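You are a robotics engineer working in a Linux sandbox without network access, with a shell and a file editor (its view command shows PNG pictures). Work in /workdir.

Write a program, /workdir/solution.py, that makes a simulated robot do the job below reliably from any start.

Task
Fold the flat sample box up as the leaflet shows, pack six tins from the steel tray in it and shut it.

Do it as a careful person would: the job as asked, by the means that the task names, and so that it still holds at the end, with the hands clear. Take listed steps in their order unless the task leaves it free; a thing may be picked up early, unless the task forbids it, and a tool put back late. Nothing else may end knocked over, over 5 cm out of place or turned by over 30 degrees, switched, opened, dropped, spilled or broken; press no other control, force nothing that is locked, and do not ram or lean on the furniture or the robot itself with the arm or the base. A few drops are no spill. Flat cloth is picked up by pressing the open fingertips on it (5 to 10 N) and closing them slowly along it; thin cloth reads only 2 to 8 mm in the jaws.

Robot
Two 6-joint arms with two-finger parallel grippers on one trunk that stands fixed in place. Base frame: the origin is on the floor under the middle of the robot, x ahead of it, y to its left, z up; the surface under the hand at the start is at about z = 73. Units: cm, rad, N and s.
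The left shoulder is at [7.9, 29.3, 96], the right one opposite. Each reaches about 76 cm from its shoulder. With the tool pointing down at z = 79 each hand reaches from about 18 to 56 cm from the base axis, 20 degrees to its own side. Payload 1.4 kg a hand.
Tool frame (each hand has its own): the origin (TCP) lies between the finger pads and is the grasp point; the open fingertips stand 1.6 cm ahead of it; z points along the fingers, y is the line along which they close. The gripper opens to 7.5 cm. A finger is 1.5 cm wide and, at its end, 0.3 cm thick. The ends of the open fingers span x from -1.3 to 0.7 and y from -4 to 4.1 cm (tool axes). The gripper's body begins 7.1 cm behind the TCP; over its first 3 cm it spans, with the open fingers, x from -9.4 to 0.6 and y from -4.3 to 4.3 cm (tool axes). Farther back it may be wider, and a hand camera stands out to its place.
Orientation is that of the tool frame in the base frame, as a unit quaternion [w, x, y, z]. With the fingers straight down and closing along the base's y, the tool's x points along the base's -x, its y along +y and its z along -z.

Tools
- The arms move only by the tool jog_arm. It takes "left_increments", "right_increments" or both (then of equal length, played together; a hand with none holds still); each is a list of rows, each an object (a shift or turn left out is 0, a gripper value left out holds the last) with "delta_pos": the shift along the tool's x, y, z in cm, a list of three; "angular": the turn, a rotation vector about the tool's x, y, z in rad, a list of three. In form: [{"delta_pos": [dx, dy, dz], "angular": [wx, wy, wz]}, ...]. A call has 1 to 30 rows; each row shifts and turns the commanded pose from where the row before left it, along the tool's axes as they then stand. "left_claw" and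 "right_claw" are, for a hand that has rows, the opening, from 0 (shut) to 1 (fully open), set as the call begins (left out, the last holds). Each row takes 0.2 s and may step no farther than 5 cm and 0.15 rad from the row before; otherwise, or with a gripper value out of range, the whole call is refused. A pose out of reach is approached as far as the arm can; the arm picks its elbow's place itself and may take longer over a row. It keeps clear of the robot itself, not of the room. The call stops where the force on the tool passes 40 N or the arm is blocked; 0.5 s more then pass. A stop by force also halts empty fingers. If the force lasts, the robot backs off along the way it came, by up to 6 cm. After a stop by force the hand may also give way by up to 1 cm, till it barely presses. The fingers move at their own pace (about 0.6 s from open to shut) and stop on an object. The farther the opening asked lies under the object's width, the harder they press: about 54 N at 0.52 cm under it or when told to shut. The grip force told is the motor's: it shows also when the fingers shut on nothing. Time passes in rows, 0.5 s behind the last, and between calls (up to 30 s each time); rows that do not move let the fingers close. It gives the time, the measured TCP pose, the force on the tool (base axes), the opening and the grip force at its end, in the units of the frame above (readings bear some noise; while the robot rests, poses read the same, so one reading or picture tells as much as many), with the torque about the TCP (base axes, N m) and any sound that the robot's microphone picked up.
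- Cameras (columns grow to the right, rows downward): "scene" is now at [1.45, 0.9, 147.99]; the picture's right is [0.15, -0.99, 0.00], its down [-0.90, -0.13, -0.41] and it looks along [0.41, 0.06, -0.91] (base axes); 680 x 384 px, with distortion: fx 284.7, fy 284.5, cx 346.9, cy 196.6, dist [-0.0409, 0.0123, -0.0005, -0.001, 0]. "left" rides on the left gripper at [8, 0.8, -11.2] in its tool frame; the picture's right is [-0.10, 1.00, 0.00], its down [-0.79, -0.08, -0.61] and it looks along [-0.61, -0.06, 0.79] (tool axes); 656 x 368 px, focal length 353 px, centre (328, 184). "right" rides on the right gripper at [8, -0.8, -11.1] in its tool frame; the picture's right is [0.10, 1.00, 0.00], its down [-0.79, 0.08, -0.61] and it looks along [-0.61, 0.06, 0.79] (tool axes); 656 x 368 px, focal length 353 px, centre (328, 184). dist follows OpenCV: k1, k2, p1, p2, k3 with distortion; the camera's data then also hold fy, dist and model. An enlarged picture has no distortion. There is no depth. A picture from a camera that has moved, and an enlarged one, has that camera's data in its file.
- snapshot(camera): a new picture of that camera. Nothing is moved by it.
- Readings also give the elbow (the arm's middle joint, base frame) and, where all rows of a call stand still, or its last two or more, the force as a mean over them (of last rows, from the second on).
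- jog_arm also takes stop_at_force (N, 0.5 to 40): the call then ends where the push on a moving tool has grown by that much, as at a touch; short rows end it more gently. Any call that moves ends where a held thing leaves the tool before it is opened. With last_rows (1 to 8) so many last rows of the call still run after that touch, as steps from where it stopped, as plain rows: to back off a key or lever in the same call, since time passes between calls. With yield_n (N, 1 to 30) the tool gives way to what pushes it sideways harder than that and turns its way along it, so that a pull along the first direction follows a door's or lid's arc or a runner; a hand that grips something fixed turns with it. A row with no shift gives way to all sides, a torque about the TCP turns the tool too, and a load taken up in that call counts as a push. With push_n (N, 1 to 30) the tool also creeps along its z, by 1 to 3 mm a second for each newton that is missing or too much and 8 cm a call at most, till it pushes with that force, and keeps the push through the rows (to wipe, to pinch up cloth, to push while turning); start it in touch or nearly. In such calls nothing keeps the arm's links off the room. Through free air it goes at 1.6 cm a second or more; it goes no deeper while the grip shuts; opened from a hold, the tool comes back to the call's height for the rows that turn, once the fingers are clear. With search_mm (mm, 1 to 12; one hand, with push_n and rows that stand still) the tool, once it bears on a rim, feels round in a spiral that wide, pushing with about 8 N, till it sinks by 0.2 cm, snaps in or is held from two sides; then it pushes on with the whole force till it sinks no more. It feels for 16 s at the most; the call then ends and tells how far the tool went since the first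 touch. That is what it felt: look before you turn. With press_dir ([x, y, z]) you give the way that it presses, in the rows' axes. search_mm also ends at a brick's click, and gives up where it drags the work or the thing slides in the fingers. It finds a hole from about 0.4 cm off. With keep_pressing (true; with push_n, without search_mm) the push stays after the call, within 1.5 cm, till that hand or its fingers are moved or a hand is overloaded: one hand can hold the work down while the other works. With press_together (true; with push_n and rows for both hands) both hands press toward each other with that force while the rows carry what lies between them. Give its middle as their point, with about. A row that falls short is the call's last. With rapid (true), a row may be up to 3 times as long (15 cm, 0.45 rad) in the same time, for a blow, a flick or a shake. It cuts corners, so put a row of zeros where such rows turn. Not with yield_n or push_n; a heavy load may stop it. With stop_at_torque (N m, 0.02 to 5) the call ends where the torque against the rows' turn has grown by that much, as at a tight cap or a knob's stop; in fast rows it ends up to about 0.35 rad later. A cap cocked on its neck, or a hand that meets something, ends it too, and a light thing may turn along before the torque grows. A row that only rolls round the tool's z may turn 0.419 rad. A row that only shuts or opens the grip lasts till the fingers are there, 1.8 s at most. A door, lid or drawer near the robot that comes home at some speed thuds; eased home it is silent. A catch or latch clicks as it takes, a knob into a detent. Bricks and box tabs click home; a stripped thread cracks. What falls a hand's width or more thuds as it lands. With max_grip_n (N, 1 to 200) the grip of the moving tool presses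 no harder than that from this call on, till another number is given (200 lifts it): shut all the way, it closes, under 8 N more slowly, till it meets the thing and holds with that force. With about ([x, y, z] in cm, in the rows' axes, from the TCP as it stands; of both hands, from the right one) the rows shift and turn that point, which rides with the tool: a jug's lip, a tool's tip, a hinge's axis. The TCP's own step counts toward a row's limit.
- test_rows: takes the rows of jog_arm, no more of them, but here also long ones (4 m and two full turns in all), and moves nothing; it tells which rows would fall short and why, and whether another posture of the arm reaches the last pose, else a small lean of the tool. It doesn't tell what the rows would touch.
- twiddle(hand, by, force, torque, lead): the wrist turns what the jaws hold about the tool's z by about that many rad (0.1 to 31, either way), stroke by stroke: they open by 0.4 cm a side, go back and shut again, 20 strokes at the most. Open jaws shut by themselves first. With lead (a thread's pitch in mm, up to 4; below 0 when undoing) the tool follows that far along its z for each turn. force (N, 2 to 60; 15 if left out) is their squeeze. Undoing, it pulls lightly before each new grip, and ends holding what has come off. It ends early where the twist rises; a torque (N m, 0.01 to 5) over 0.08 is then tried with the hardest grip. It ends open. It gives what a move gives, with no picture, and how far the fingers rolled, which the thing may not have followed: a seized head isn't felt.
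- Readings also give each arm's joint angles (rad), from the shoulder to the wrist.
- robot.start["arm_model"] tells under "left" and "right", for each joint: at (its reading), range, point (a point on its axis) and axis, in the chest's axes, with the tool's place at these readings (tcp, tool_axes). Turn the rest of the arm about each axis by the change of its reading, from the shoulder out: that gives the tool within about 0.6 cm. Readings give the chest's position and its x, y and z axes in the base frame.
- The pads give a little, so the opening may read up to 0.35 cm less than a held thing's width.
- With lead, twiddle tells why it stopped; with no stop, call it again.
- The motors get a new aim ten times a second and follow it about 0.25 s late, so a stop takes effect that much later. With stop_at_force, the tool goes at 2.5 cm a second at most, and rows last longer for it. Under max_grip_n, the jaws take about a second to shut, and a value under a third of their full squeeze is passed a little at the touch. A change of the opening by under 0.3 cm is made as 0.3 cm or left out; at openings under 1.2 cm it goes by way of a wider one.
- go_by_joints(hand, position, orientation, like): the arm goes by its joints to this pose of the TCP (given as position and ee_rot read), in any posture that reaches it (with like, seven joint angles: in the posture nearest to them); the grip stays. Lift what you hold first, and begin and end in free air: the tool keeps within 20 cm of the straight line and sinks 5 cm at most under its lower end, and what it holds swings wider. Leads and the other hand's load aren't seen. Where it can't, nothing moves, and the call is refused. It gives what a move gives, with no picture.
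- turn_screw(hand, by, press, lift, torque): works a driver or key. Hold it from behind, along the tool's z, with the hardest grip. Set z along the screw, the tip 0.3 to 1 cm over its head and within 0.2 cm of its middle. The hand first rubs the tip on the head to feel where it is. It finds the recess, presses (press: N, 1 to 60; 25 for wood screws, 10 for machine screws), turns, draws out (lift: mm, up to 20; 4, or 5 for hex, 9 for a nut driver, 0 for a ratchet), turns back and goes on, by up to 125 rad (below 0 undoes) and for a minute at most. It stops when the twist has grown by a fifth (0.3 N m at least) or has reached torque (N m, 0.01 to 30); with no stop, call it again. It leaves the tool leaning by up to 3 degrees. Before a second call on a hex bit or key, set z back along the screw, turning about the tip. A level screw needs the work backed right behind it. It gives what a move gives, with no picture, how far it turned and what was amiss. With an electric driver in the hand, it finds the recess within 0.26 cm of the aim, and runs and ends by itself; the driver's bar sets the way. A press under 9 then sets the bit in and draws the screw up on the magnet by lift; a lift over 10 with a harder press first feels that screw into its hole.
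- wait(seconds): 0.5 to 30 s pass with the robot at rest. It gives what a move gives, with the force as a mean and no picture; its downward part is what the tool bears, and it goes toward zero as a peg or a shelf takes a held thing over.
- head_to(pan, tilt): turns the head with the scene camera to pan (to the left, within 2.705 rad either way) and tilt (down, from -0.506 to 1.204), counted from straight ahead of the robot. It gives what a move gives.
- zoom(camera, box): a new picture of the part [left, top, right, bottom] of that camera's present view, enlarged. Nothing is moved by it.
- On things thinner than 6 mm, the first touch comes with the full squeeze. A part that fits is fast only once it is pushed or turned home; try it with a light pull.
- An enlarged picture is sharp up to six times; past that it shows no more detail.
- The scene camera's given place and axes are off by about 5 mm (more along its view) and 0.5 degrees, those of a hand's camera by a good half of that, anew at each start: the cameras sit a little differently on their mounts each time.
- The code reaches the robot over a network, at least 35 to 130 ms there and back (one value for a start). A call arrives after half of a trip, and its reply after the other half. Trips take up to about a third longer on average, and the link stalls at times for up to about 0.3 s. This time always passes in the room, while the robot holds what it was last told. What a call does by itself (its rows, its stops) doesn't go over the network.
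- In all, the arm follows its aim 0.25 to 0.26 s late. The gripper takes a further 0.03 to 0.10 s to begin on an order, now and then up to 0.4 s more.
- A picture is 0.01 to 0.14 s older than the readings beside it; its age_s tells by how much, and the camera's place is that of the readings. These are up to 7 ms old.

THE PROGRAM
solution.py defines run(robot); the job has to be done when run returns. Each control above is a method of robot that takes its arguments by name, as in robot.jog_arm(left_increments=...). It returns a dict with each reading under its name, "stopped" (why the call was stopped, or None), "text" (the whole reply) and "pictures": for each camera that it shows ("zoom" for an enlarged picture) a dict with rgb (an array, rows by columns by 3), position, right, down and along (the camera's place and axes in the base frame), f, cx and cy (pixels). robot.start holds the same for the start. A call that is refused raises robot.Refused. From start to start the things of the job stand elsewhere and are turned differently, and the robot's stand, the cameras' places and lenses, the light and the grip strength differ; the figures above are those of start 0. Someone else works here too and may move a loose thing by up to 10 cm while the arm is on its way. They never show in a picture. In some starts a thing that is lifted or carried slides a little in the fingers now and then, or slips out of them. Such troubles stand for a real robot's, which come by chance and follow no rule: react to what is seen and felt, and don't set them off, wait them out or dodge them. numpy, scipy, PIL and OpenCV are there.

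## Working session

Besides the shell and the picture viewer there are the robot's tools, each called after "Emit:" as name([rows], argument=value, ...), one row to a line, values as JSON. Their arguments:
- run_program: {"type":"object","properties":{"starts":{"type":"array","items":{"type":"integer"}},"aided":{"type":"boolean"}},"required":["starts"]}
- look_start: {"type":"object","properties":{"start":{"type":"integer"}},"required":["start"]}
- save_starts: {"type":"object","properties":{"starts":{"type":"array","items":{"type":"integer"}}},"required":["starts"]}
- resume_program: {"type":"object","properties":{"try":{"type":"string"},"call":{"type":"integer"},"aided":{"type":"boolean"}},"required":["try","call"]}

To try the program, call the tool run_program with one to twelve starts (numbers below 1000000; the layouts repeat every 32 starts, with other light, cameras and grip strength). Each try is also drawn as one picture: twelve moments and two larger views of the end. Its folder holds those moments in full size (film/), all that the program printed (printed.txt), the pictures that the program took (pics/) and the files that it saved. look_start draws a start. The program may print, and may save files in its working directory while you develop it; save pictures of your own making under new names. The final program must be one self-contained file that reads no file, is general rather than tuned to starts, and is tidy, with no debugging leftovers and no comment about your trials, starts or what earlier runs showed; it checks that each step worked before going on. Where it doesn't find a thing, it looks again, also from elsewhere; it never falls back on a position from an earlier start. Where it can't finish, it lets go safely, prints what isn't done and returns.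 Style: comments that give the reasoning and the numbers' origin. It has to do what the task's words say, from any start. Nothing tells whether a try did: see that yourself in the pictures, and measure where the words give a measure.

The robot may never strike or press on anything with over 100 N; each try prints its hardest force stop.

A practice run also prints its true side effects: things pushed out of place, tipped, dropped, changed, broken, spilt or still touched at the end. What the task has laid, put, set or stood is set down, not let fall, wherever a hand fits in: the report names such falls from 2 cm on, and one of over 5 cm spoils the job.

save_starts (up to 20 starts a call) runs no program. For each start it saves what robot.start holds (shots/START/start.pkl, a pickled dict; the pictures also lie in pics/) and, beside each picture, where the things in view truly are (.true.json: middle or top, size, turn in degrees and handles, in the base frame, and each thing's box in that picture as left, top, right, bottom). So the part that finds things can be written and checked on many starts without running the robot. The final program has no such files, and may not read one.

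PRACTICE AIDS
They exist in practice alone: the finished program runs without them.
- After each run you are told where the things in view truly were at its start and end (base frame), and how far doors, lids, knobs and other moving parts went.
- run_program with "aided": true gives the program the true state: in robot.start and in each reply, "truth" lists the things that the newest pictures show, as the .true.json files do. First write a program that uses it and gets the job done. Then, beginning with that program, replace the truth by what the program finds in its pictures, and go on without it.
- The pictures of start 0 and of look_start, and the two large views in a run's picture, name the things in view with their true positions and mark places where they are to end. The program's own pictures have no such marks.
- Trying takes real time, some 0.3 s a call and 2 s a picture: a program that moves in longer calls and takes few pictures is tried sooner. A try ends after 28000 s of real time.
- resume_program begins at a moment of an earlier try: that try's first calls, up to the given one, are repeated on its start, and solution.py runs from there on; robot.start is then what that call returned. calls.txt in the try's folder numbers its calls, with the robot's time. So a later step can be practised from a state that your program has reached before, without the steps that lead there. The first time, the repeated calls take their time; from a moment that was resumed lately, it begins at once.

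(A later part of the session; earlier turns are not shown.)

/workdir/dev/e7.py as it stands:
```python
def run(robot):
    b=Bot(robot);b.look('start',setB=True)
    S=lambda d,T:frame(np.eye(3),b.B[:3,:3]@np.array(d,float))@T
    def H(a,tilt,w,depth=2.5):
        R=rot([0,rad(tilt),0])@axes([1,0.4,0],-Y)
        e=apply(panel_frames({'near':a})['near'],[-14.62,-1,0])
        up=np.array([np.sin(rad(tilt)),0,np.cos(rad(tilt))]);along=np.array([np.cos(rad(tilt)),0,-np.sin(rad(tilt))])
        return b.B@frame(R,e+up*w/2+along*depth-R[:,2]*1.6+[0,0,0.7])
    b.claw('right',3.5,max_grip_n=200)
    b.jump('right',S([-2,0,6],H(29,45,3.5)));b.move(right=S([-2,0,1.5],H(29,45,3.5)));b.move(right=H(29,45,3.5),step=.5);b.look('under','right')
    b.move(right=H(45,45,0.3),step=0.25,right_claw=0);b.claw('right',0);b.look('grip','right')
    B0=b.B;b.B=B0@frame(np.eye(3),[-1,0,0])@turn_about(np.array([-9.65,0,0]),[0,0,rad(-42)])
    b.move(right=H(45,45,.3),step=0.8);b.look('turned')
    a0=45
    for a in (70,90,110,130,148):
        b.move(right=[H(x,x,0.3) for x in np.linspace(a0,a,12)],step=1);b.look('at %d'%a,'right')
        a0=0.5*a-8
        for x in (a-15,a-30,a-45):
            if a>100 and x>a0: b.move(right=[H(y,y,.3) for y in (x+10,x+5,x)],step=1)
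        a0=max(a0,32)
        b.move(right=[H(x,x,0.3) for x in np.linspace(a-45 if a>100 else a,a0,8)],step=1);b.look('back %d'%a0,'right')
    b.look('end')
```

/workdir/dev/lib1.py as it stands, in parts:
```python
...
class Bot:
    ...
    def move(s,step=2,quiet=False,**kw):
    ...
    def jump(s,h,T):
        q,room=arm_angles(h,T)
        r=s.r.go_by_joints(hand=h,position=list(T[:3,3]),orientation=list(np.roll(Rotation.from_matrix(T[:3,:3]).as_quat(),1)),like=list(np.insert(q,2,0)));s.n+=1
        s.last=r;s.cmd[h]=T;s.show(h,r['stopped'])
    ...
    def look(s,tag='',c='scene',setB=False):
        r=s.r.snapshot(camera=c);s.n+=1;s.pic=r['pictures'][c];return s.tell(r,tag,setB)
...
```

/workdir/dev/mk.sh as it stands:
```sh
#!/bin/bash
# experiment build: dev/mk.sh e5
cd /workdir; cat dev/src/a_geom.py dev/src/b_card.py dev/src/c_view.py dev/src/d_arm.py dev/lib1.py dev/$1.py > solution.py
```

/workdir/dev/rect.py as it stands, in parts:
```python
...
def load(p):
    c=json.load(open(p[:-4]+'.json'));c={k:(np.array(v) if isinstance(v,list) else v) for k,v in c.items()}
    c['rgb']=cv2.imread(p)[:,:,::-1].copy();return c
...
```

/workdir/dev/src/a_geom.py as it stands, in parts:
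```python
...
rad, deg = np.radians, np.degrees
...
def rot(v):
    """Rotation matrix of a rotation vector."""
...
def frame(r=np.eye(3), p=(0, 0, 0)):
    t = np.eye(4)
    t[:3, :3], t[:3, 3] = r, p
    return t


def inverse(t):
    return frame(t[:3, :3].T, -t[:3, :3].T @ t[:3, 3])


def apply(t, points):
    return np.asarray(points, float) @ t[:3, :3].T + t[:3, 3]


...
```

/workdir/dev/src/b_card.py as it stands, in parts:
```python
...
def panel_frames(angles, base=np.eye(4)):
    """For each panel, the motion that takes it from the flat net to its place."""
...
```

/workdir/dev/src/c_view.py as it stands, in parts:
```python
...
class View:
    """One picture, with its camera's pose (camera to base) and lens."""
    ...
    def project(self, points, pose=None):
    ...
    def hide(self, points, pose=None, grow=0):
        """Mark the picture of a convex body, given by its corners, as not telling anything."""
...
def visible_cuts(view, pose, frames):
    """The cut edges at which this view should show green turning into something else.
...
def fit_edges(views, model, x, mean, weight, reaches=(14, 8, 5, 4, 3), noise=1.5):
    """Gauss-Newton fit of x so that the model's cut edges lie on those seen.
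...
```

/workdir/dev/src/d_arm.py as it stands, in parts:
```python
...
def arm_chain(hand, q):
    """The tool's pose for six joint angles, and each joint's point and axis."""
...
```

View /tmp/a.png

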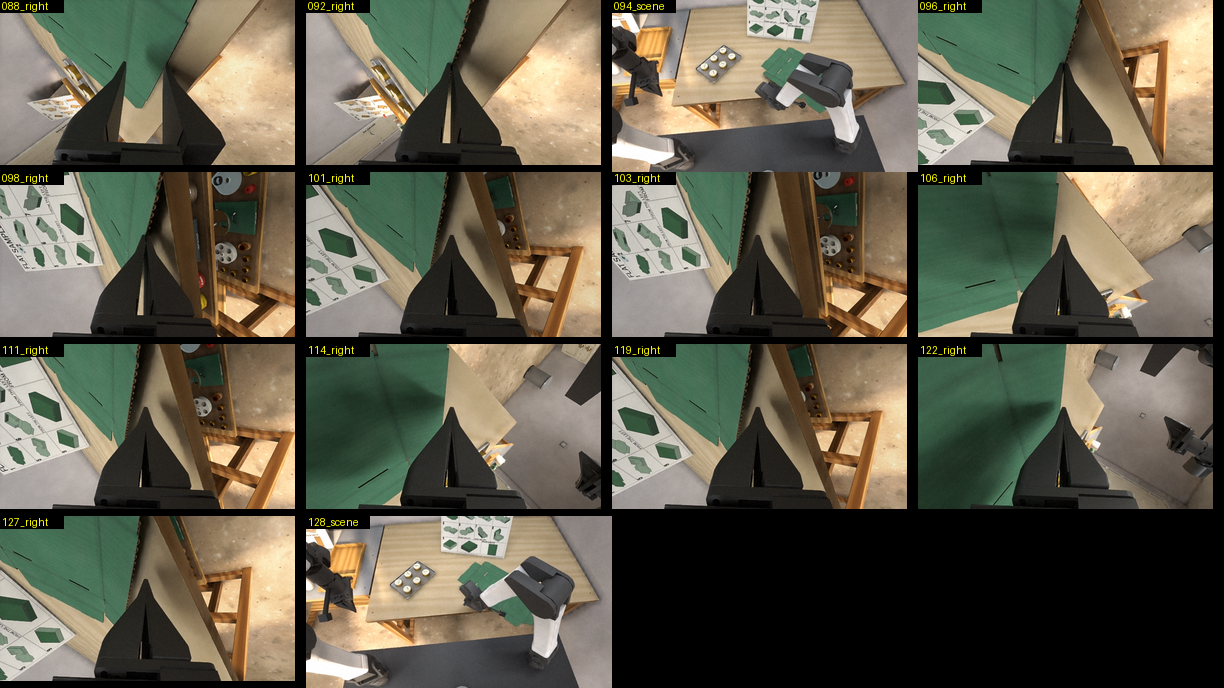

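```bash
cd /workdir && python3 - <<'EOF'
s=open('dev/e7.py').read()
s=s.replace("b.jump('right',S([-2,0,6],H(29,45,3.5)));b.move(right=S([-2,0,1.5],H(29,45,3.5)));b.move(right=H(29,45,3.5),step=.5)","b.jump('right',S([-3,0,8],H(29,45,3.5)));b.move(right=S([-3,0,0.2],H(29,45,3.5)));b.move(right=S([0,0,.2],H(29,45,3.5)),step=.5)")
s=s.replace("    B0=b.B;","    assert b.ang['right side']>40\n    B0=b.B;")
s=s.replace("for y in (x+10,x+5,x)],step=1)","for y in (x+10,x+5,x)],step=1,quiet=True)").replace("b.look('at %d'%a,'right')","b.look('at %d'%a,'right');assert b.last['right_grip_width']>0.05")
open('dev/e7.py','w').write(s)
EOF
dev/mk.sh e7
```

```text
(no output)
```

Emit:
resume_program(try="017_start3", call=67, aided=true)

```text
start 3: the program crashed; ended at 125 s after 5 calls; force stops 1, the hardest at 65 N; side effects: none; picture: runs/021_start3/film.png
truly, at the start (base frame, cm): flat sample box middle [48.9, -9.9, 73.1], turned -178.0 degrees; tin middle [56.9, 20.7, 74.5], turned -114.0 degrees; flat sample box inside top [48.9, -10.1, 73.3], turned -178.0 degrees; tin middle [62.4, 15.5, 74.5], turned -68.0 degrees; tin middle [67.6, 21.0, 74.5], turned -91.0 degrees; tin middle [51.3, 25.9, 74.5], turned -160.0 degrees; tin middle [62.1, 26.2, 74.5], turned -137.0 degrees; tin middle [56.5, 31.4, 74.5], turned 177.0 degrees; flat sample box right front ear middle [36.4, -0.1, 73.1], turned to -0.0 degrees (shut 90.0, open 0.0); flat sample box right side middle [36.8, -10.3, 73.1], turned to 0.0 degrees (shut 90.0, open 0.0); flat sample box right back ear middle [37.1, -20.4, 73.1], turned to 0.0 degrees (shut 90.0, open 0.0); flat sample box front wall middle [48.5, 0.2, 73.1], turned to -0.0 degrees (shut 90.0, open 0.0);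 flat sample box wall top middle [48.4, 3.0, 73.1], turned to -0.0 degrees (shut 90.0, open 0.0); flat sample box inner wall middle [48.4, 5.7, 73.1], turned to 0.0 degrees (shut 90.0, open 0.0); flat sample box back wall middle [49.2, -20.1, 73.1], turned to -0.0 degrees (shut 90.0, open 0.0); flat sample box right lid wing middle [38.5, -30.3, 73.1], turned to 0.0 degrees (shut 90.0, open 0.0)
truly, at the end (base frame, cm): flat sample box middle [48.7, -11.4, 73.1], turned -177.0 degrees; tin middle [56.9, 20.7, 74.5], turned -114.0 degrees; flat sample box inside top [48.7, -11.5, 73.3], turned -177.0 degrees; tin middle [62.4, 15.5, 74.5], turned -68.0 degrees; tin middle [67.6, 21.0, 74.5], turned -91.0 degrees; tin middle [51.3, 25.9, 74.5], turned -160.0 degrees; tin middle [62.1, 26.2, 74.5], turned -137.0 degrees; tin middle [56.5, 31.4, 74.5], turned 177.0 degrees; flat sample box right side middle [36.9, -12.0, 74.3], turned to 28.7 degrees (shut 90.0, open 0.0); flat sample box right back ear middle [37.5, -22.1, 74.3], turned to 0.0 degrees (shut 90.0, open 0.0); flat sample box right front ear middle [36.4, -1.8, 74.3], turned to 0.0 degrees (shut 90.0, open 0.0); flat sample box back wall middle [49.3, -21.5, 73.2], turned to 0.0 degrees (shut 90.0, open 0.0); flat sample box right lid wing middle [38.8, -32.0, 73.2], turned to 0.0 degrees (shut 90.0, open 0.0); flat sample box front wall middle [48.1, -1.2, 73.2], turned to 0.0 degrees (shut 90.0, open 0.0); flat sample box wall top middle [48.0, 1.5, 73.2], turned to -0.0 degrees (shut 90.0, open 0.0); flat sample box lid middle [49.8, -31.0, 73.2], turned to -0.0 degrees (shut 90.0, open 0.0)
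truly, parts that move: flat sample box right front ear turns from 90 (shut) to 0 (open) degrees: -0 at the start, -0 to -0 on the way, 0 at the end; flat sample box right side turns from 90 (shut) to 0 (open) degrees: 0 at the start, 0 to 28.7 on the way, 28.7 at the end; flat sample box right back ear turns from 90 (shut) to 0 (open) degrees: 0 at the start, 0 to 0 on the way, 0 at the end; flat sample box front wall turns from 90 (shut) to 0 (open) degrees: -0 at the start, -0 to -0 on the way, 0 at the end; flat sample box wall top turns from 90 (shut) to 0 (open) degrees: -0 at the start, -0 to -0 on the way, -0 at the end; flat sample box inner wall turns from 90 (shut) to 0 (open) degrees: 0 at the start, 0 to 0 on the way, 0 at the end; flat sample box back wall turns from 90 (shut) to 0 (open) degrees: -0 at the start, -0 to -0 on the way, 0 at the end; flat sample box right lid wing turns from 90 (shut) to 0 (open) degrees: 0 at the start, 0 to 0 on the way, 0 at the end
force stop
```

```bash
cd /workdir && R=$(ls -d runs/* | tail -1); cut -c1-200 $R/log.txt | tail -n +3
```

```text
3 r tip -14.2,-1.0,10.6 e -0.0,-0.1,-0.1 F 3,2,-4 M 0.01,0.05,-0.02 w 3.46 0 
4 r tip -14.1,-1.0,3.0 e 0.1,-0.1,0.1 F -0,0,4 M -0.05,0.07,0.01 w 3.46 0 
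5 r tip -12.8,-0.9,3.1 e 0.0,0.0,0.0 F -7,0,12 M -0.14,0.39,0.00 w 3.46 0 stopped in row 5 (right hand): the force on the tool passed its limit at 65 N (the readings are from after the stop); the comm
```

```bash
cd /workdir && cat > /tmp/t.py <<'EOF'
import pickle
exec(''.join(open(f'/workdir/dev/src/{n}.py').read() for n in ('a_geom','b_card','c_view','d_arm')))
def tool(r,h):
    q=r[h+'_ee_rot'];return frame(Rotation.from_quat([*q[1:],q[0]]).as_matrix(),r[h+'_position'])
SEC=[(1.6,-0.6,0.7,0,0.28),(-1.4,-3.4,0.7,0,0.8),(-6,-7,0.7,0,2.5)]
ims=[]
for st,k in ((15,2),(15,6),(22,20),(8,27)):
    d=pickle.load(open(f'/workdir/runs/013_start{st}/data.pkl','rb'))
    h,r,p=d['views'][k];v=View(p);T=tool(r,h);w=r[h+'_grip_width']
    im=np.clip(255*(v.rgb/255)**0.5,0,255).astype(np.uint8)[:,:,::-1].copy()
    print(h,w,(inverse(T)@v.pose).round(3).tolist())
    for s in (1,-1):
        P=np.array([[[x,s*(w/2+y),z] for x,y in ((x0,y0),(x1,y0),(x1,y1),(x0,y1))] for z,x0,x1,y0,y1 in SEC])
        px=v.project(apply(T,P)).round().astype(np.int32)
        for a in px: cv2.polylines(im,[a],True,(0,0,255),1)
        for a in px.transpose(1,0,2): cv2.polylines(im,[np.ascontiguousarray(a)],False,(0,255,255),1)
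    ims.append(im)
cv2.imwrite('/tmp/a.png',np.vstack([np.hstack(ims[:2]),np.hstack(ims[2:])]))
EOF
python3 /tmp/t.py
```

```text
left 0.0 [[-0.096, -0.787, -0.609, 8.055], [0.995, -0.076, -0.058, 0.906], [-0.0, -0.612, 0.791, -11.203], [0.0, 0.0, 0.0, 1.0]]
left 7.5 [[-0.098, -0.787, -0.609, 7.977], [0.995, -0.079, -0.058, 0.833], [-0.002, -0.612, 0.791, -11.278], [0.0, 0.0, 0.0, 1.0]]
right 7.49 [[0.099, -0.786, -0.611, 7.956], [0.995, 0.078, 0.06, -0.765], [0.0, -0.614, 0.79, -11.239], [0.0, 0.0, 0.0, 1.0]]
right 0.0 [[0.098, -0.787, -0.609, 8.052], [0.995, 0.078, 0.059, -0.751], [0.001, -0.612, 0.791, -11.209], [0.0, 0.0, 0.0, 1.0]]
```

View /tmp/a.png

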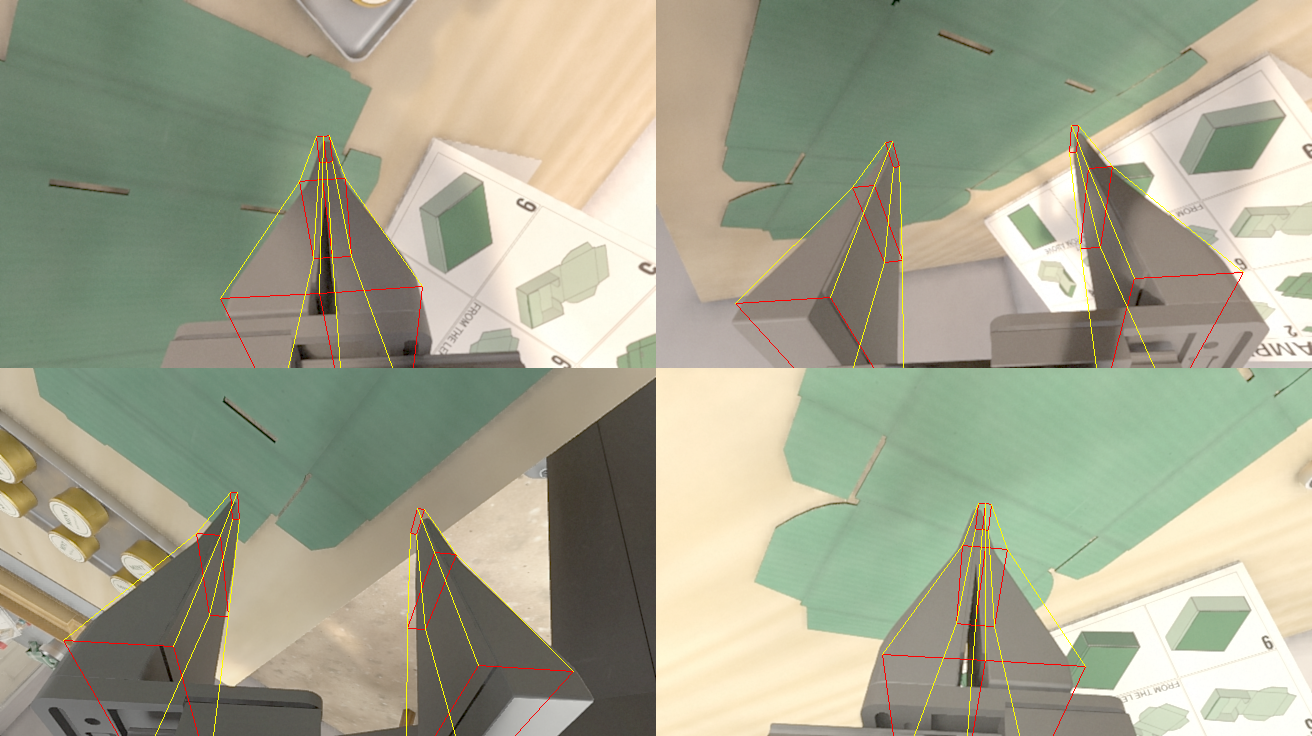

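```bash
cd /workdir && cat >> dev/src/d_arm.py <<'EOF'


# The hand in its tool frame, from the robot's description and its outline in the
# hand cameras. A finger's cross sections: z, x from, x to, thickness.
FINGER = ((1.6, -0.6, 0.7, 0.28), (-1.4, -3.4, 0.7, 0.8), (-6.2, -7.0, 0.7, 2.5))


def box_corners(x, y, z):
    return np.array([[a, b, c] for a in x for b in y for c in z], float)


def finger_pieces(opening):
    """The corners of each finger's two convex halves."""
    pieces = []
    for side in (1, -1):
        rings = [box_corners((x0, x1), side * (opening / 2 + np.array([0, thick])), (z,)) for z, x0, x1, thick in FINGER]
        pieces += [np.vstack(rings[:2]), np.vstack(rings[1:])]
    return pieces


def hand_pieces(opening):
    half = max(4.6, opening / 2 + 2.6)
    return finger_pieces(opening) + [box_corners((-9.4, 0.9), (-half, half), (-6.4, -10.1))]
EOF
cat > dev/an2.py <<'EOF'
import pickle,sys
exec(''.join(open(f'/workdir/dev/src/{n}.py').read() for n in ('a_geom','b_card','c_view','d_arm')))
np.set_printoptions(precision=2,suppress=True,linewidth=200)
def tool(r,h):
    q=r[h+'_ee_rot'];return frame(Rotation.from_quat([*q[1:],q[0]]).as_matrix(),r[h+'_position'])
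def draw(view,pose,frames):
    im=view.rgb.astype(np.uint8)[:,:,::-1].copy()
    idx,px,n=visible_cuts(view,pose,frames)
    for p in px: cv2.circle(im,(int(round(p[0])),int(round(p[1]))),1,(0,0,255),-1)
    im[view.hidden>0]//=2
    return im
if __name__=='__main__':
  for R in sys.argv[1:]:
    d=pickle.load(open(R+'/data.pkl','rb'))
    t=[t for t in d['truth'] if t['name']=='flat sample box'][0]
    B=frame(rot([0,0,rad(t['yaw']+180)]),[*t['centre'][:2],73]);fr=panel_frames({},B)
    out=[];ims=[]
    for h,r,p in d['views']:
        v=View(p);P0=v.pose;T=tool(r,h)
        for piece in hand_pieces(r[h+'_grip_width']): v.hide(apply(T,piece),grow=14)
        M=inverse(T)@P0
        mod=lambda x:(fr,[T@frame(rot(rad(x[3:])),x[:3])@M])
        x,W,ex,fo=fit_edges([v],mod,np.zeros(6),np.zeros(6),np.diag(1/np.array([1.5,1.5,1.5,4,4,4.])**2),reaches=(40,30,24,18,14,10,8,5,4,3))
        sd=np.sqrt(np.diag(np.linalg.inv(W)));ims.append(draw(v,mod(x)[1][0],fr))
        print(h[0],T[:3,:3]@x[:3],x[3:],len(ex),len(fo),'sd %.2f %.2f'%(sd[:3].max(),sd[3:].max()))
        out.append((h,r,x,W,len(ex),len(fo)))
    pickle.dump(out,open(R+'/fits.pkl','wb'))
EOF
python3 dev/an2.py runs/013_start22; python3 dev/an2.py runs/013_start15 runs/013_start8 | awk '{print $(NF-4),$(NF-3)}' | tr '\n' ';'
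```

```text
l [ 0.26  0.65 -0.54] [1.87 3.38 0.62] 140 133 sd 0.06 0.31
l [0.41 0.69 0.07] [ 0.55  4.07 -0.34] 149 140 sd 0.05 0.18
l [0.69 0.66 0.16] [-1.58  4.31  0.69] 103 99 sd 0.08 0.29
l [0.77 0.97 0.49] [-1.89  2.69  0.77] 123 112 sd 0.09 0.59
l [ 0.46  0.85 -0.52] [0.84 4.27 0.43] 96 92 sd 0.12 0.31
l [ 0.3   0.53 -0.03] [ 0.25  4.17 -0.98] 109 101 sd 0.07 0.22
l [ 0.73  1.03 -0.25] [-4.36  0.59  1.04] 101 97 sd 0.11 0.23
l [ 0.27  0.38 -0.79] [-3.96 -1.5  -1.1 ] 69 61 sd 0.36 1.25
l [ 0.48  0.85 -0.03] [-1.    4.21  0.51] 79 76 sd 0.21 0.56
l [ 0.42  0.48 -0.16] [-4.13  0.12 -0.9 ] 57 56 sd 0.30 0.89
l [0.65 0.85 0.23] [-3.26  1.74  1.37] 86 79 sd 0.20 0.76
l [1.01 1.   0.55] [-0.66  2.91  0.7 ] 62 60 sd 0.37 1.34
l [ 0.5   1.01 -0.65] [ 0.4   4.4  -1.03] 158 141 sd 0.10 0.13
l [ 0.61  0.92 -0.12] [1.41 3.71 0.81] 155 146 sd 0.08 0.23
r [ 0.2  -0.14  0.02] [ 2.24 -2.09 -2.27] 63 61 sd 0.33 0.99
r [ 0.28  0.01 -0.59] [ 3.37  0.25 -3.24] 110 110 sd 0.12 0.47
r [-0.   -0.24 -0.48] [ 2.44 -0.21 -3.3 ] 168 151 sd 0.09 0.20
r [ 0.32  0.24 -0.39] [ 2.43  1.72 -3.58] 176 173 sd 0.08 0.22
r [ 0.17 -0.08 -0.36] [ 1.84 -1.85 -3.21] 127 113 sd 0.15 0.45
r [ 0.01 -0.33 -0.48] [ 1.61 -1.92 -3.18] 91 85 sd 0.24 0.67
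r [0.24 0.6  0.05] [ 1.66  2.32 -3.8 ] 81 81 sd 0.21 0.46
r [ 0.34 -0.22 -0.44] [ 2.55 -1.93 -2.7 ] 95 93 sd 0.05 0.28
r [-0.36  0.02 -0.43] [ 1.   -1.84 -3.39] 70 69 sd 1.07 2.19
r [ 0.3   0.23 -0.3 ] [ 2.14  1.88 -3.13] 119 105 sd 0.13 0.24
r [-0.24 -0.29 -0.99] [ 2.25 -1.88 -3.62] 129 123 sd 0.04 0.23
r [ 0.46  0.33 -0.26] [ 2.99  1.09 -2.61] 54 51 sd 0.24 1.36
r [0.2  0.5  0.03] [ 2.44  1.82 -2.7 ] 105 97 sd 0.13 0.31
r [ 0.1  -0.2  -0.36] [ 0.94 -2.44 -3.02] 104 103 sd 0.22 0.56
200 182;78 74;56 56;140 131;83 74;68 67;216 197;106 95;93 85;157 145;204 195;33 32;159 151;134 128;128 127;163 158;66 64;135 122;45 45;129 116;82 77;54 51;156 137;91 90;92 89;152 150;86 82;196 183;157 42;139 132;60 24;114 102;137 3;107 97;61 58;106 8;143 15;137 130;158 156;121 120;138 38;168 149;84 84;113 96;99 92;75 69;177 164;101 96;61 59;90 78;102 99;81 79;84 83;75 71;74 73;161 148;
```

```bash
cd /workdir && cat > dev/an3.py <<'EOF'
import pickle,sys
exec(''.join(open(f'/workdir/dev/src/{n}.py').read() for n in ('a_geom','d_arm')))
np.set_printoptions(precision=2,suppress=True,linewidth=200)
def tool(r,h):
    q=r[h+'_ee_rot'];return frame(Rotation.from_quat([*q[1:],q[0]]).as_matrix(),r[h+'_position'])
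def torques(h,q):
    T,P,A=arm_chain(h,q)
    masses=[(1,1.0,(P[1]+P[2])/2),(2,1.0,(P[2]+P[3])/2),(3,0.4,P[4]),(5,0.8,apply(T,[-3.5,0,-10]))]
    return np.array([sum(A[i]@np.cross(c-P[i],-Z*9.81*m)/100 for k,m,c in masses if k>=i) for i in range(6)])
def rows(h,r):
    q=np.array(r[h+'_joint angles'])[[0,1,3,4,5,6]];T,P,A=arm_chain(h,q);R=T[:3,:3]
    J=np.vstack([R.T@np.cross(A,T[:3,3]-P).T*rad(1),R.T@A.T])   # per degree
    c=np.array([8,0,-11.2])
    Mo=np.vstack([np.hstack([np.eye(3),np.array([np.cross(e,-c) for e in np.eye(3)]).T*rad(1)]),np.hstack([np.zeros((3,3)),np.eye(3)])])
    return J,Mo,torques(h,q),q
for mode in ('off','sag','sag+sign','sign'):
  print('==',mode)
  for st in (15,22,8):
    F=pickle.load(open(f'runs/013_start{st}/fits.pkl','rb'))
    for hand in ('left','right'):
        As=[];bs=[];Ls=[]
        for h,r,x,W,ex,fo in F:
            if h!=hand or fo<0.85*ex or fo<50: continue
            J,Mo,tau,q=rows(h,r)
            cols=[J,Mo]
            if 'sag' in mode: cols.append(J[:,1:]*tau[1:])
            if 'sign' in mode: cols.append(J[:,3:]*np.tanh(tau[3:]/0.05))
            C=np.linalg.inv(W)+np.diag([.05,.05,.05,.15,.15,.15])**2
            As.append(np.hstack(cols));bs.append(x);Ls.append(np.linalg.cholesky(np.linalg.inv(C)).T)
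        n=As[0].shape[1];sd=np.r_[[3]*6,[.25]*3,[.3]*3,[2]*(n-12)]
        A=np.vstack([L@a for L,a in zip(Ls,As)]+[np.diag(1/sd)]);b=np.r_[np.concatenate([L@x for L,x in zip(Ls,bs)]),np.zeros(n)]
        p=np.linalg.lstsq(A,b,rcond=None)[0];res=np.array([x-a@p for a,x in zip(As,bs)])
        print(st,hand[0],len(bs),'chi %.2f'%np.sqrt(np.mean((A@p-b)[:-n]**2)),'res',np.median(np.abs(res),0)*1.48,'off',p[:6],'cam',p[6:12],p[12:])
EOF
python3 dev/an3.py
```

```text
== off
15 l 13 chi 1.46 res [0.07 0.12 0.11 0.51 0.25 0.28] off [-0.48  0.99 -0.62  0.83 -0.8  -1.32] cam [ 0.16  0.07  0.05  0.21 -0.09 -0.01] []
15 r 13 chi 1.47 res [0.17 0.15 0.19 0.37 0.44 0.29] off [ 0.15  0.48 -0.12  0.3   1.66  2.32] cam [ 0.05  0.09 -0.29  0.35  0.09 -0.01] []
22 l 14 chi 2.49 res [0.26 0.28 0.18 0.7  0.42 0.19] off [-0.15  1.24 -1.65  2.56  3.1  -0.3 ] cam [-0.31 -0.04 -0.01 -0.08  0.37  0.02] []
22 r 14 chi 1.18 res [0.19 0.07 0.08 0.31 0.32 0.23] off [ 1.04 -0.42  1.24 -1.91  2.27 -2.15] cam [-0.13 -0.03  0.15  0.11 -0.02 -0.01] []
8 l 8 chi 6.96 res [0.48 0.26 0.26 0.58 1.11 0.45] off [-1.18  0.86 -2.53  6.12  1.66  0.99] cam [-0.29  0.23  1.38  0.61 -0.41 -0.08] []
8 r 13 chi 2.88 res [0.32 0.31 0.22 0.35 0.58 0.26] off [-0.37  1.56 -1.94  2.41  0.71  0.59] cam [-0.18  0.12  0.22 -0.62  0.4  -0.03] []
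== sag
15 l 13 chi 1.34 res [0.07 0.09 0.1  0.47 0.24 0.29] off [-0.49  0.61 -1.57  0.66 -0.79 -1.32] cam [ 0.16  0.06  0.22  0.26 -0.07 -0.01] [0.   0.27 0.59 0.89 1.01]
15 r 13 chi 1.07 res [0.16 0.11 0.1  0.47 0.33 0.1 ] off [ 0.22 -0.44 -0.89  0.6   1.71  2.33] cam [0.08 0.03 0.07 0.3  0.07 0.02] [ 0.02  0.26  0.84  1.98 -0.07]
22 l 14 chi 1.52 res [0.17 0.19 0.19 0.61 0.51 0.21] off [-0.03  2.61 -2.46  2.57  2.89 -0.14] cam [-0.2  -0.01 -0.12 -0.35  0.38  0.01] [-0.12  0.09  0.71 -1.98 -0.4 ]
22 r 14 chi 1.00 res [0.16 0.08 0.09 0.34 0.35 0.21] off [ 1.03 -1.12  0.62 -1.73  2.28 -2.18] cam [-0.16 -0.04  0.34  0.06  0.07 -0.01] [ 0.04  0.2   0.4   0.57 -0.81]
8 l 8 chi 5.10 res [0.77 0.54 0.31 1.67 0.71 1.03] off [ -1.51   3.13 -21.75   4.94   0.63   0.59] cam [-0.76  0.1   0.98 -0.59  0.54 -0.04] [-0.36  5.42 -6.45  0.28 -1.11]
8 r 13 chi 2.36 res [0.21 0.38 0.12 0.39 0.64 0.18] off [-0.36  3.23 -3.74  2.36  0.72  0.63] cam [-0.15  0.12  0.21 -0.58  0.32 -0.03] [-0.21  0.47 -0.12 -0.21 -0.67]
== sag+sign
15 l 13 chi 1.33 res [0.07 0.08 0.11 0.47 0.24 0.31] off [-0.49  0.59 -1.55 -0.1  -0.78 -1.33] cam [ 0.17  0.06  0.22  0.26 -0.09 -0.01] [ 0.01  0.26  0.57  1.05  0.01  0.81 -0.03  0.16]
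15 r 13 chi 1.07 res [0.17 0.1  0.1  0.45 0.31 0.11] off [ 0.21 -0.47 -0.75  0.62  1.7   2.33] cam [0.09 0.03 0.07 0.29 0.07 0.01] [ 0.03  0.22  0.75  2.19 -0.07  0.05 -0.04 -0.01]
22 l 14 chi 1.52 res [0.18 0.18 0.2  0.64 0.52 0.2 ] off [-0.02  2.61 -2.42  2.56  2.93 -0.12] cam [-0.2  -0.02 -0.12 -0.32  0.36  0.01] [-0.12  0.08  0.61 -2.29  0.05  0.05  0.06 -0.06]
22 r 14 chi 0.98 res [0.16 0.09 0.09 0.31 0.34 0.2 ] off [ 1.03 -1.22  0.7  -1.69  2.34 -2.18] cam [-0.16 -0.04  0.36 -0.    0.08 -0.01] [ 0.05  0.17  0.15  0.9  -0.08  0.13 -0.05 -0.18]
8 l 8 chi 4.97 res [0.84 0.48 0.26 1.51 0.99 0.91] off [ -1.48   2.76 -20.67   4.9    0.5    0.65] cam [-0.72  0.13  1.05 -0.68  0.49 -0.05] [-0.32  5.13 -7.12 -2.71 -0.24  0.65  0.62 -0.19]
8 r 13 chi 2.33 res [0.27 0.36 0.11 0.43 0.58 0.2 ] off [-0.39  3.19 -3.68  2.3   0.74  0.6 ] cam [-0.14  0.13  0.2  -0.57  0.39 -0.03] [-0.21  0.46  0.02 -2.05  0.11 -0.06  0.34 -0.13]
== sign
15 l 13 chi 1.43 res [0.09 0.11 0.11 0.49 0.3  0.35] off [-0.48  0.93 -0.63 -1.1  -0.81 -1.34] cam [ 0.17  0.07  0.1   0.21 -0.1  -0.01] [2.03 0.06 0.2 ]
15 r 13 chi 1.23 res [0.15 0.11 0.08 0.38 0.28 0.15] off [ 0.18  0.09 -0.13  0.54  1.74  2.33] cam [ 0.08  0.07 -0.07  0.28  0.05  0.  ] [0.26 0.19 0.02]
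22 l 14 chi 1.94 res [0.23 0.2  0.18 0.64 0.62 0.21] off [-0.01  1.25 -1.95  2.7   3.28 -0.06] cam [-0.22 -0.06  0.12  0.01  0.17  0.02] [ 0.49 -0.25 -0.06]
22 r 14 chi 1.09 res [0.17 0.07 0.07 0.25 0.43 0.18] off [ 1.03 -0.56  1.12 -1.67  2.33 -2.16] cam [-0.12 -0.01  0.27  0.04 -0.05 -0.02] [ 0.16  0.02 -0.07]
8 l 8 chi 6.92 res [0.43 0.3  0.29 0.65 1.36 0.66] off [-1.15  0.43 -2.37  6.13  1.68  1.01] cam [-0.27  0.24  1.6   0.6  -0.34 -0.08] [0.23 0.24 0.2 ]
8 r 13 chi 2.68 res [0.35 0.3  0.21 0.32 0.82 0.2 ] off [-0.34  1.21 -2.23  3.04  0.79  0.62] cam [-0.17  0.1   0.52 -0.73  0.35 -0.03] [ 0.38  0.09 -0.07]
```

```bash
cd /workdir && python3 - <<'EOF'
s=open('dev/an3.py').read()
i=s.index("for mode in")
s=s[:i]+'''
for mode in sys.argv[1:]:
  print('==',mode)
  for st in (15,22,8):
    F=pickle.load(open(f'runs/013_start{st}/fits.pkl','rb'))
    for hand in ('left','right'):
        As=[];bs=[];Ls=[];qp=None
        for h,r,x,W,ex,fo in F:
            if h!=hand: continue
            J,Mo,tau,q=rows(h,r);dq=np.sign(q-qp) if qp is not None else 0*q;qp=q
            if fo<0.85*ex or fo<50: continue
            T=tool(r,h);R=T[:3,:3]
            Bx=np.vstack([np.column_stack([R.T@X,R.T@Y,R.T@np.cross(Z,T[:3,3]-[42,-10,0])*rad(1)]),np.column_stack([0*X,0*X,R.T@Z])])
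            cols=[J,Mo,Bx];sd=[3]*6+[.25]*3+[.3]*3+[.05,.05,.3]
            if 'sag' in mode: cols.append(J[:,1:5]*(tau-[0,7,4,0.7,0,0])[1:5]);sd+=[.3,.3,1,1]
            if 'dir' in mode: cols.append(J*dq);sd+=[1]*6
            if 'sign' in mode: cols.append(J[:,3:]*np.tanh(tau[3:]/0.05));sd+=[1]*3
            if 'scale' in mode: cols.append(J*(q-[.4,.8,1.4,.6,1.57,0]));sd+=[1]*6
            C=np.linalg.inv(W)+np.diag([.05,.05,.05,.15,.15,.15])**2
            As.append(np.hstack(cols));bs.append(x);Ls.append(np.linalg.cholesky(np.linalg.inv(C)).T)
        n=As[0].shape[1];sd=np.array(sd);w=np.ones(len(As))
        for it in range(8):
            A=np.vstack([k*L@a for k,L,a in zip(w,Ls,As)]+[np.diag(1/sd)]);b=np.r_[np.concatenate([k*L@x for k,L,x in zip(w,Ls,bs)]),np.zeros(n)]
            p=np.linalg.lstsq(A,b,rcond=None)[0];res=np.array([x-a@p for a,x in zip(As,bs)])
            chi=np.array([np.sqrt(np.mean((L@e)**2)) for L,e in zip(Ls,res)]);w=1/np.sqrt(1+(chi/2)**2)
        print(st,hand[0],len(bs),'chi %.2f %.1f'%(np.median(chi),chi.max()),'off',p[:6].round(1),'cam',p[6:12].round(2),p[15:])
'''
open('dev/an3.py','w').write(s)
EOF
python3 dev/an3.py off dir scale sag+dir
```

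```text
== off
15 l 13 chi 1.05 2.5 off [-0.5  0.8 -0.4  0.8 -0.9 -0.9] cam [ 0.13  0.02  0.03  0.1  -0.03  0.  ] []
15 r 13 chi 1.37 2.1 off [0.1 0.3 0.1 0.2 1.7 2.4] cam [ 0.07  0.1  -0.28  0.32  0.08 -0.01] []
22 l 14 chi 1.53 3.3 off [-0.   0.8 -0.9  2.4  3.2  0.5] cam [-0.3  -0.02 -0.09 -0.09  0.45  0.  ] []
22 r 14 chi 0.94 1.4 off [ 1.1 -0.3  1.1 -1.9  2.4 -2.5] cam [-0.13 -0.03  0.14  0.02 -0.04 -0.02] []
8 l 8 chi 2.26 21.2 off [-1.5  1.9 -2.3  5.2  1.2  1.2] cam [-0.08 -0.08  0.61  0.17  0.03  0.01] []
8 r 13 chi 1.27 3.0 off [-0.7  1.2 -1.   2.   0.4  1.5] cam [-0.03  0.27  0.1  -0.25  0.2  -0.07] []
== dir
15 l 13 chi 0.88 2.0 off [-0.5  0.9 -0.5  0.8 -0.9 -0.9] cam [ 0.14  0.    0.08  0.15 -0.05  0.01] [-0.03 -0.05  0.03 -0.01 -0.18 -0.04]
15 r 13 chi 1.07 2.5 off [0.1 0.1 0.2 0.2 1.7 2.4] cam [ 0.06  0.08 -0.15  0.25 -0.   -0.  ] [-0.03 -0.1  -0.08 -0.18 -0.17 -0.17]
22 l 14 chi 1.44 2.6 off [ 0.   1.4 -1.5  2.6  3.3  0.4] cam [-0.23 -0.02 -0.2  -0.09  0.29  0.  ] [-0.06 -0.14 -0.04 -0.18  0.2  -0.01]
22 r 14 chi 0.84 1.5 off [ 1.1 -0.3  0.7 -1.6  2.5 -2.5] cam [-0.08 -0.02  0.24 -0.   -0.08 -0.02] [ 0.06  0.   -0.02 -0.16  0.06 -0.07]
8 l 8 chi 1.49 20.0 off [-1.7  2.  -2.5  5.6  1.   0.8] cam [-0.19 -0.09  0.65 -0.06 -0.45  0.02] [-0.32 -0.04 -0.13 -0.03  0.31  0.27]
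8 r 13 chi 1.33 2.6 off [-0.7  1.5 -1.4  2.1  0.4  1.5] cam [ 0.02  0.29  0.05 -0.33  0.05 -0.07] [-0.18 -0.07  0.07  0.03 -0.   -0.03]
== scale
15 l 13 chi 1.05 2.6 off [-0.5  0.7 -0.4  0.8 -0.9 -1. ] cam [ 0.14  0.02  0.1   0.14 -0.05  0.  ] [-0.16 -0.08 -0.14 -0.24 -0.25 -0.08]
15 r 13 chi 0.79 2.2 off [ 0.1 -0.3  0.5  0.5  1.7  2.4] cam [ 0.12  0.05 -0.01  0.27 -0.02  0.01] [-0.31 -0.27 -0.55 -0.85 -0.77 -0.12]
22 l 14 chi 1.11 1.7 off [ 0.2  1.9 -2.3  2.9  2.9  0.4] cam [-0.17 -0.06 -0.37 -0.35  0.44  0.01] [-0.61 -0.35  0.16 -0.3   0.79 -0.07]
22 r 14 chi 0.84 1.2 off [ 1.1 -0.7  1.5 -1.7  2.4 -2.6] cam [-0.14 -0.02  0.22 -0.03  0.02 -0.02] [ 0.05 -0.48 -0.69 -0.86  0.   -0.06]
8 l 8 chi 1.14 22.3 off [-0.8  2.7 -3.2  5.4  1.3  1.2] cam [-0.1  -0.05  0.25  0.35 -0.25  0.  ] [-1.56 -0.32  0.28 -0.39 -0.22  0.35]
8 r 13 chi 0.97 1.5 off [-0.8  1.6 -1.6  2.   0.2  1.4] cam [ 0.01  0.31 -0.01 -0.14 -0.03 -0.08] [-0.81 -1.17 -0.12 -0.01  0.15 -0.1 ]
== sag+dir
15 l 13 chi 0.94 1.5 off [-0.5  0.5 -0.3  0.9 -0.8 -0.9] cam [ 0.15  0.01  0.19  0.25 -0.06  0.01] [ 0.05  0.28  0.33  0.53 -0.03 -0.08  0.04 -0.02 -0.18 -0.09]
15 r 13 chi 0.95 1.5 off [ 0.2 -0.3  0.3  1.   1.7  2.3] cam [0.1  0.06 0.04 0.23 0.02 0.01] [ 0.02  0.15  0.79  1.24 -0.02 -0.1  -0.08 -0.02 -0.11 -0.15]
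22 l 14 chi 0.97 1.7 off [-0.   1.5 -1.8  3.2  3.   0.4] cam [-0.2  -0.06 -0.13 -0.32  0.41  0.02] [-0.05  0.06  0.73 -1.26 -0.03 -0.    0.08 -0.    0.09 -0.04]
22 r 14 chi 0.77 1.1 off [ 1.1 -0.6  0.9 -1.   2.5 -2.5] cam [-0.11 -0.01  0.36 -0.04  0.01 -0.02] [ 0.06  0.04  0.58  0.43  0.05 -0.02  0.   -0.05  0.04 -0.05]
8 l 8 chi 1.10 22.0 off [-1.7  2.2 -2.7  6.   1.1  0.9] cam [-0.1  -0.11  0.64  0.11 -0.35  0.03] [-0.1   0.42  0.8   0.04 -0.26  0.06  0.02 -0.05  0.17  0.2 ]
8 r 13 chi 0.94 1.6 off [-0.7  1.6 -1.4  2.1  0.3  1.6] cam [ 0.03  0.29  0.1  -0.19  0.02 -0.08] [-0.15  0.33 -0.02 -0.03 -0.18  0.02  0.04 -0.04 -0.02 -0.05]
```

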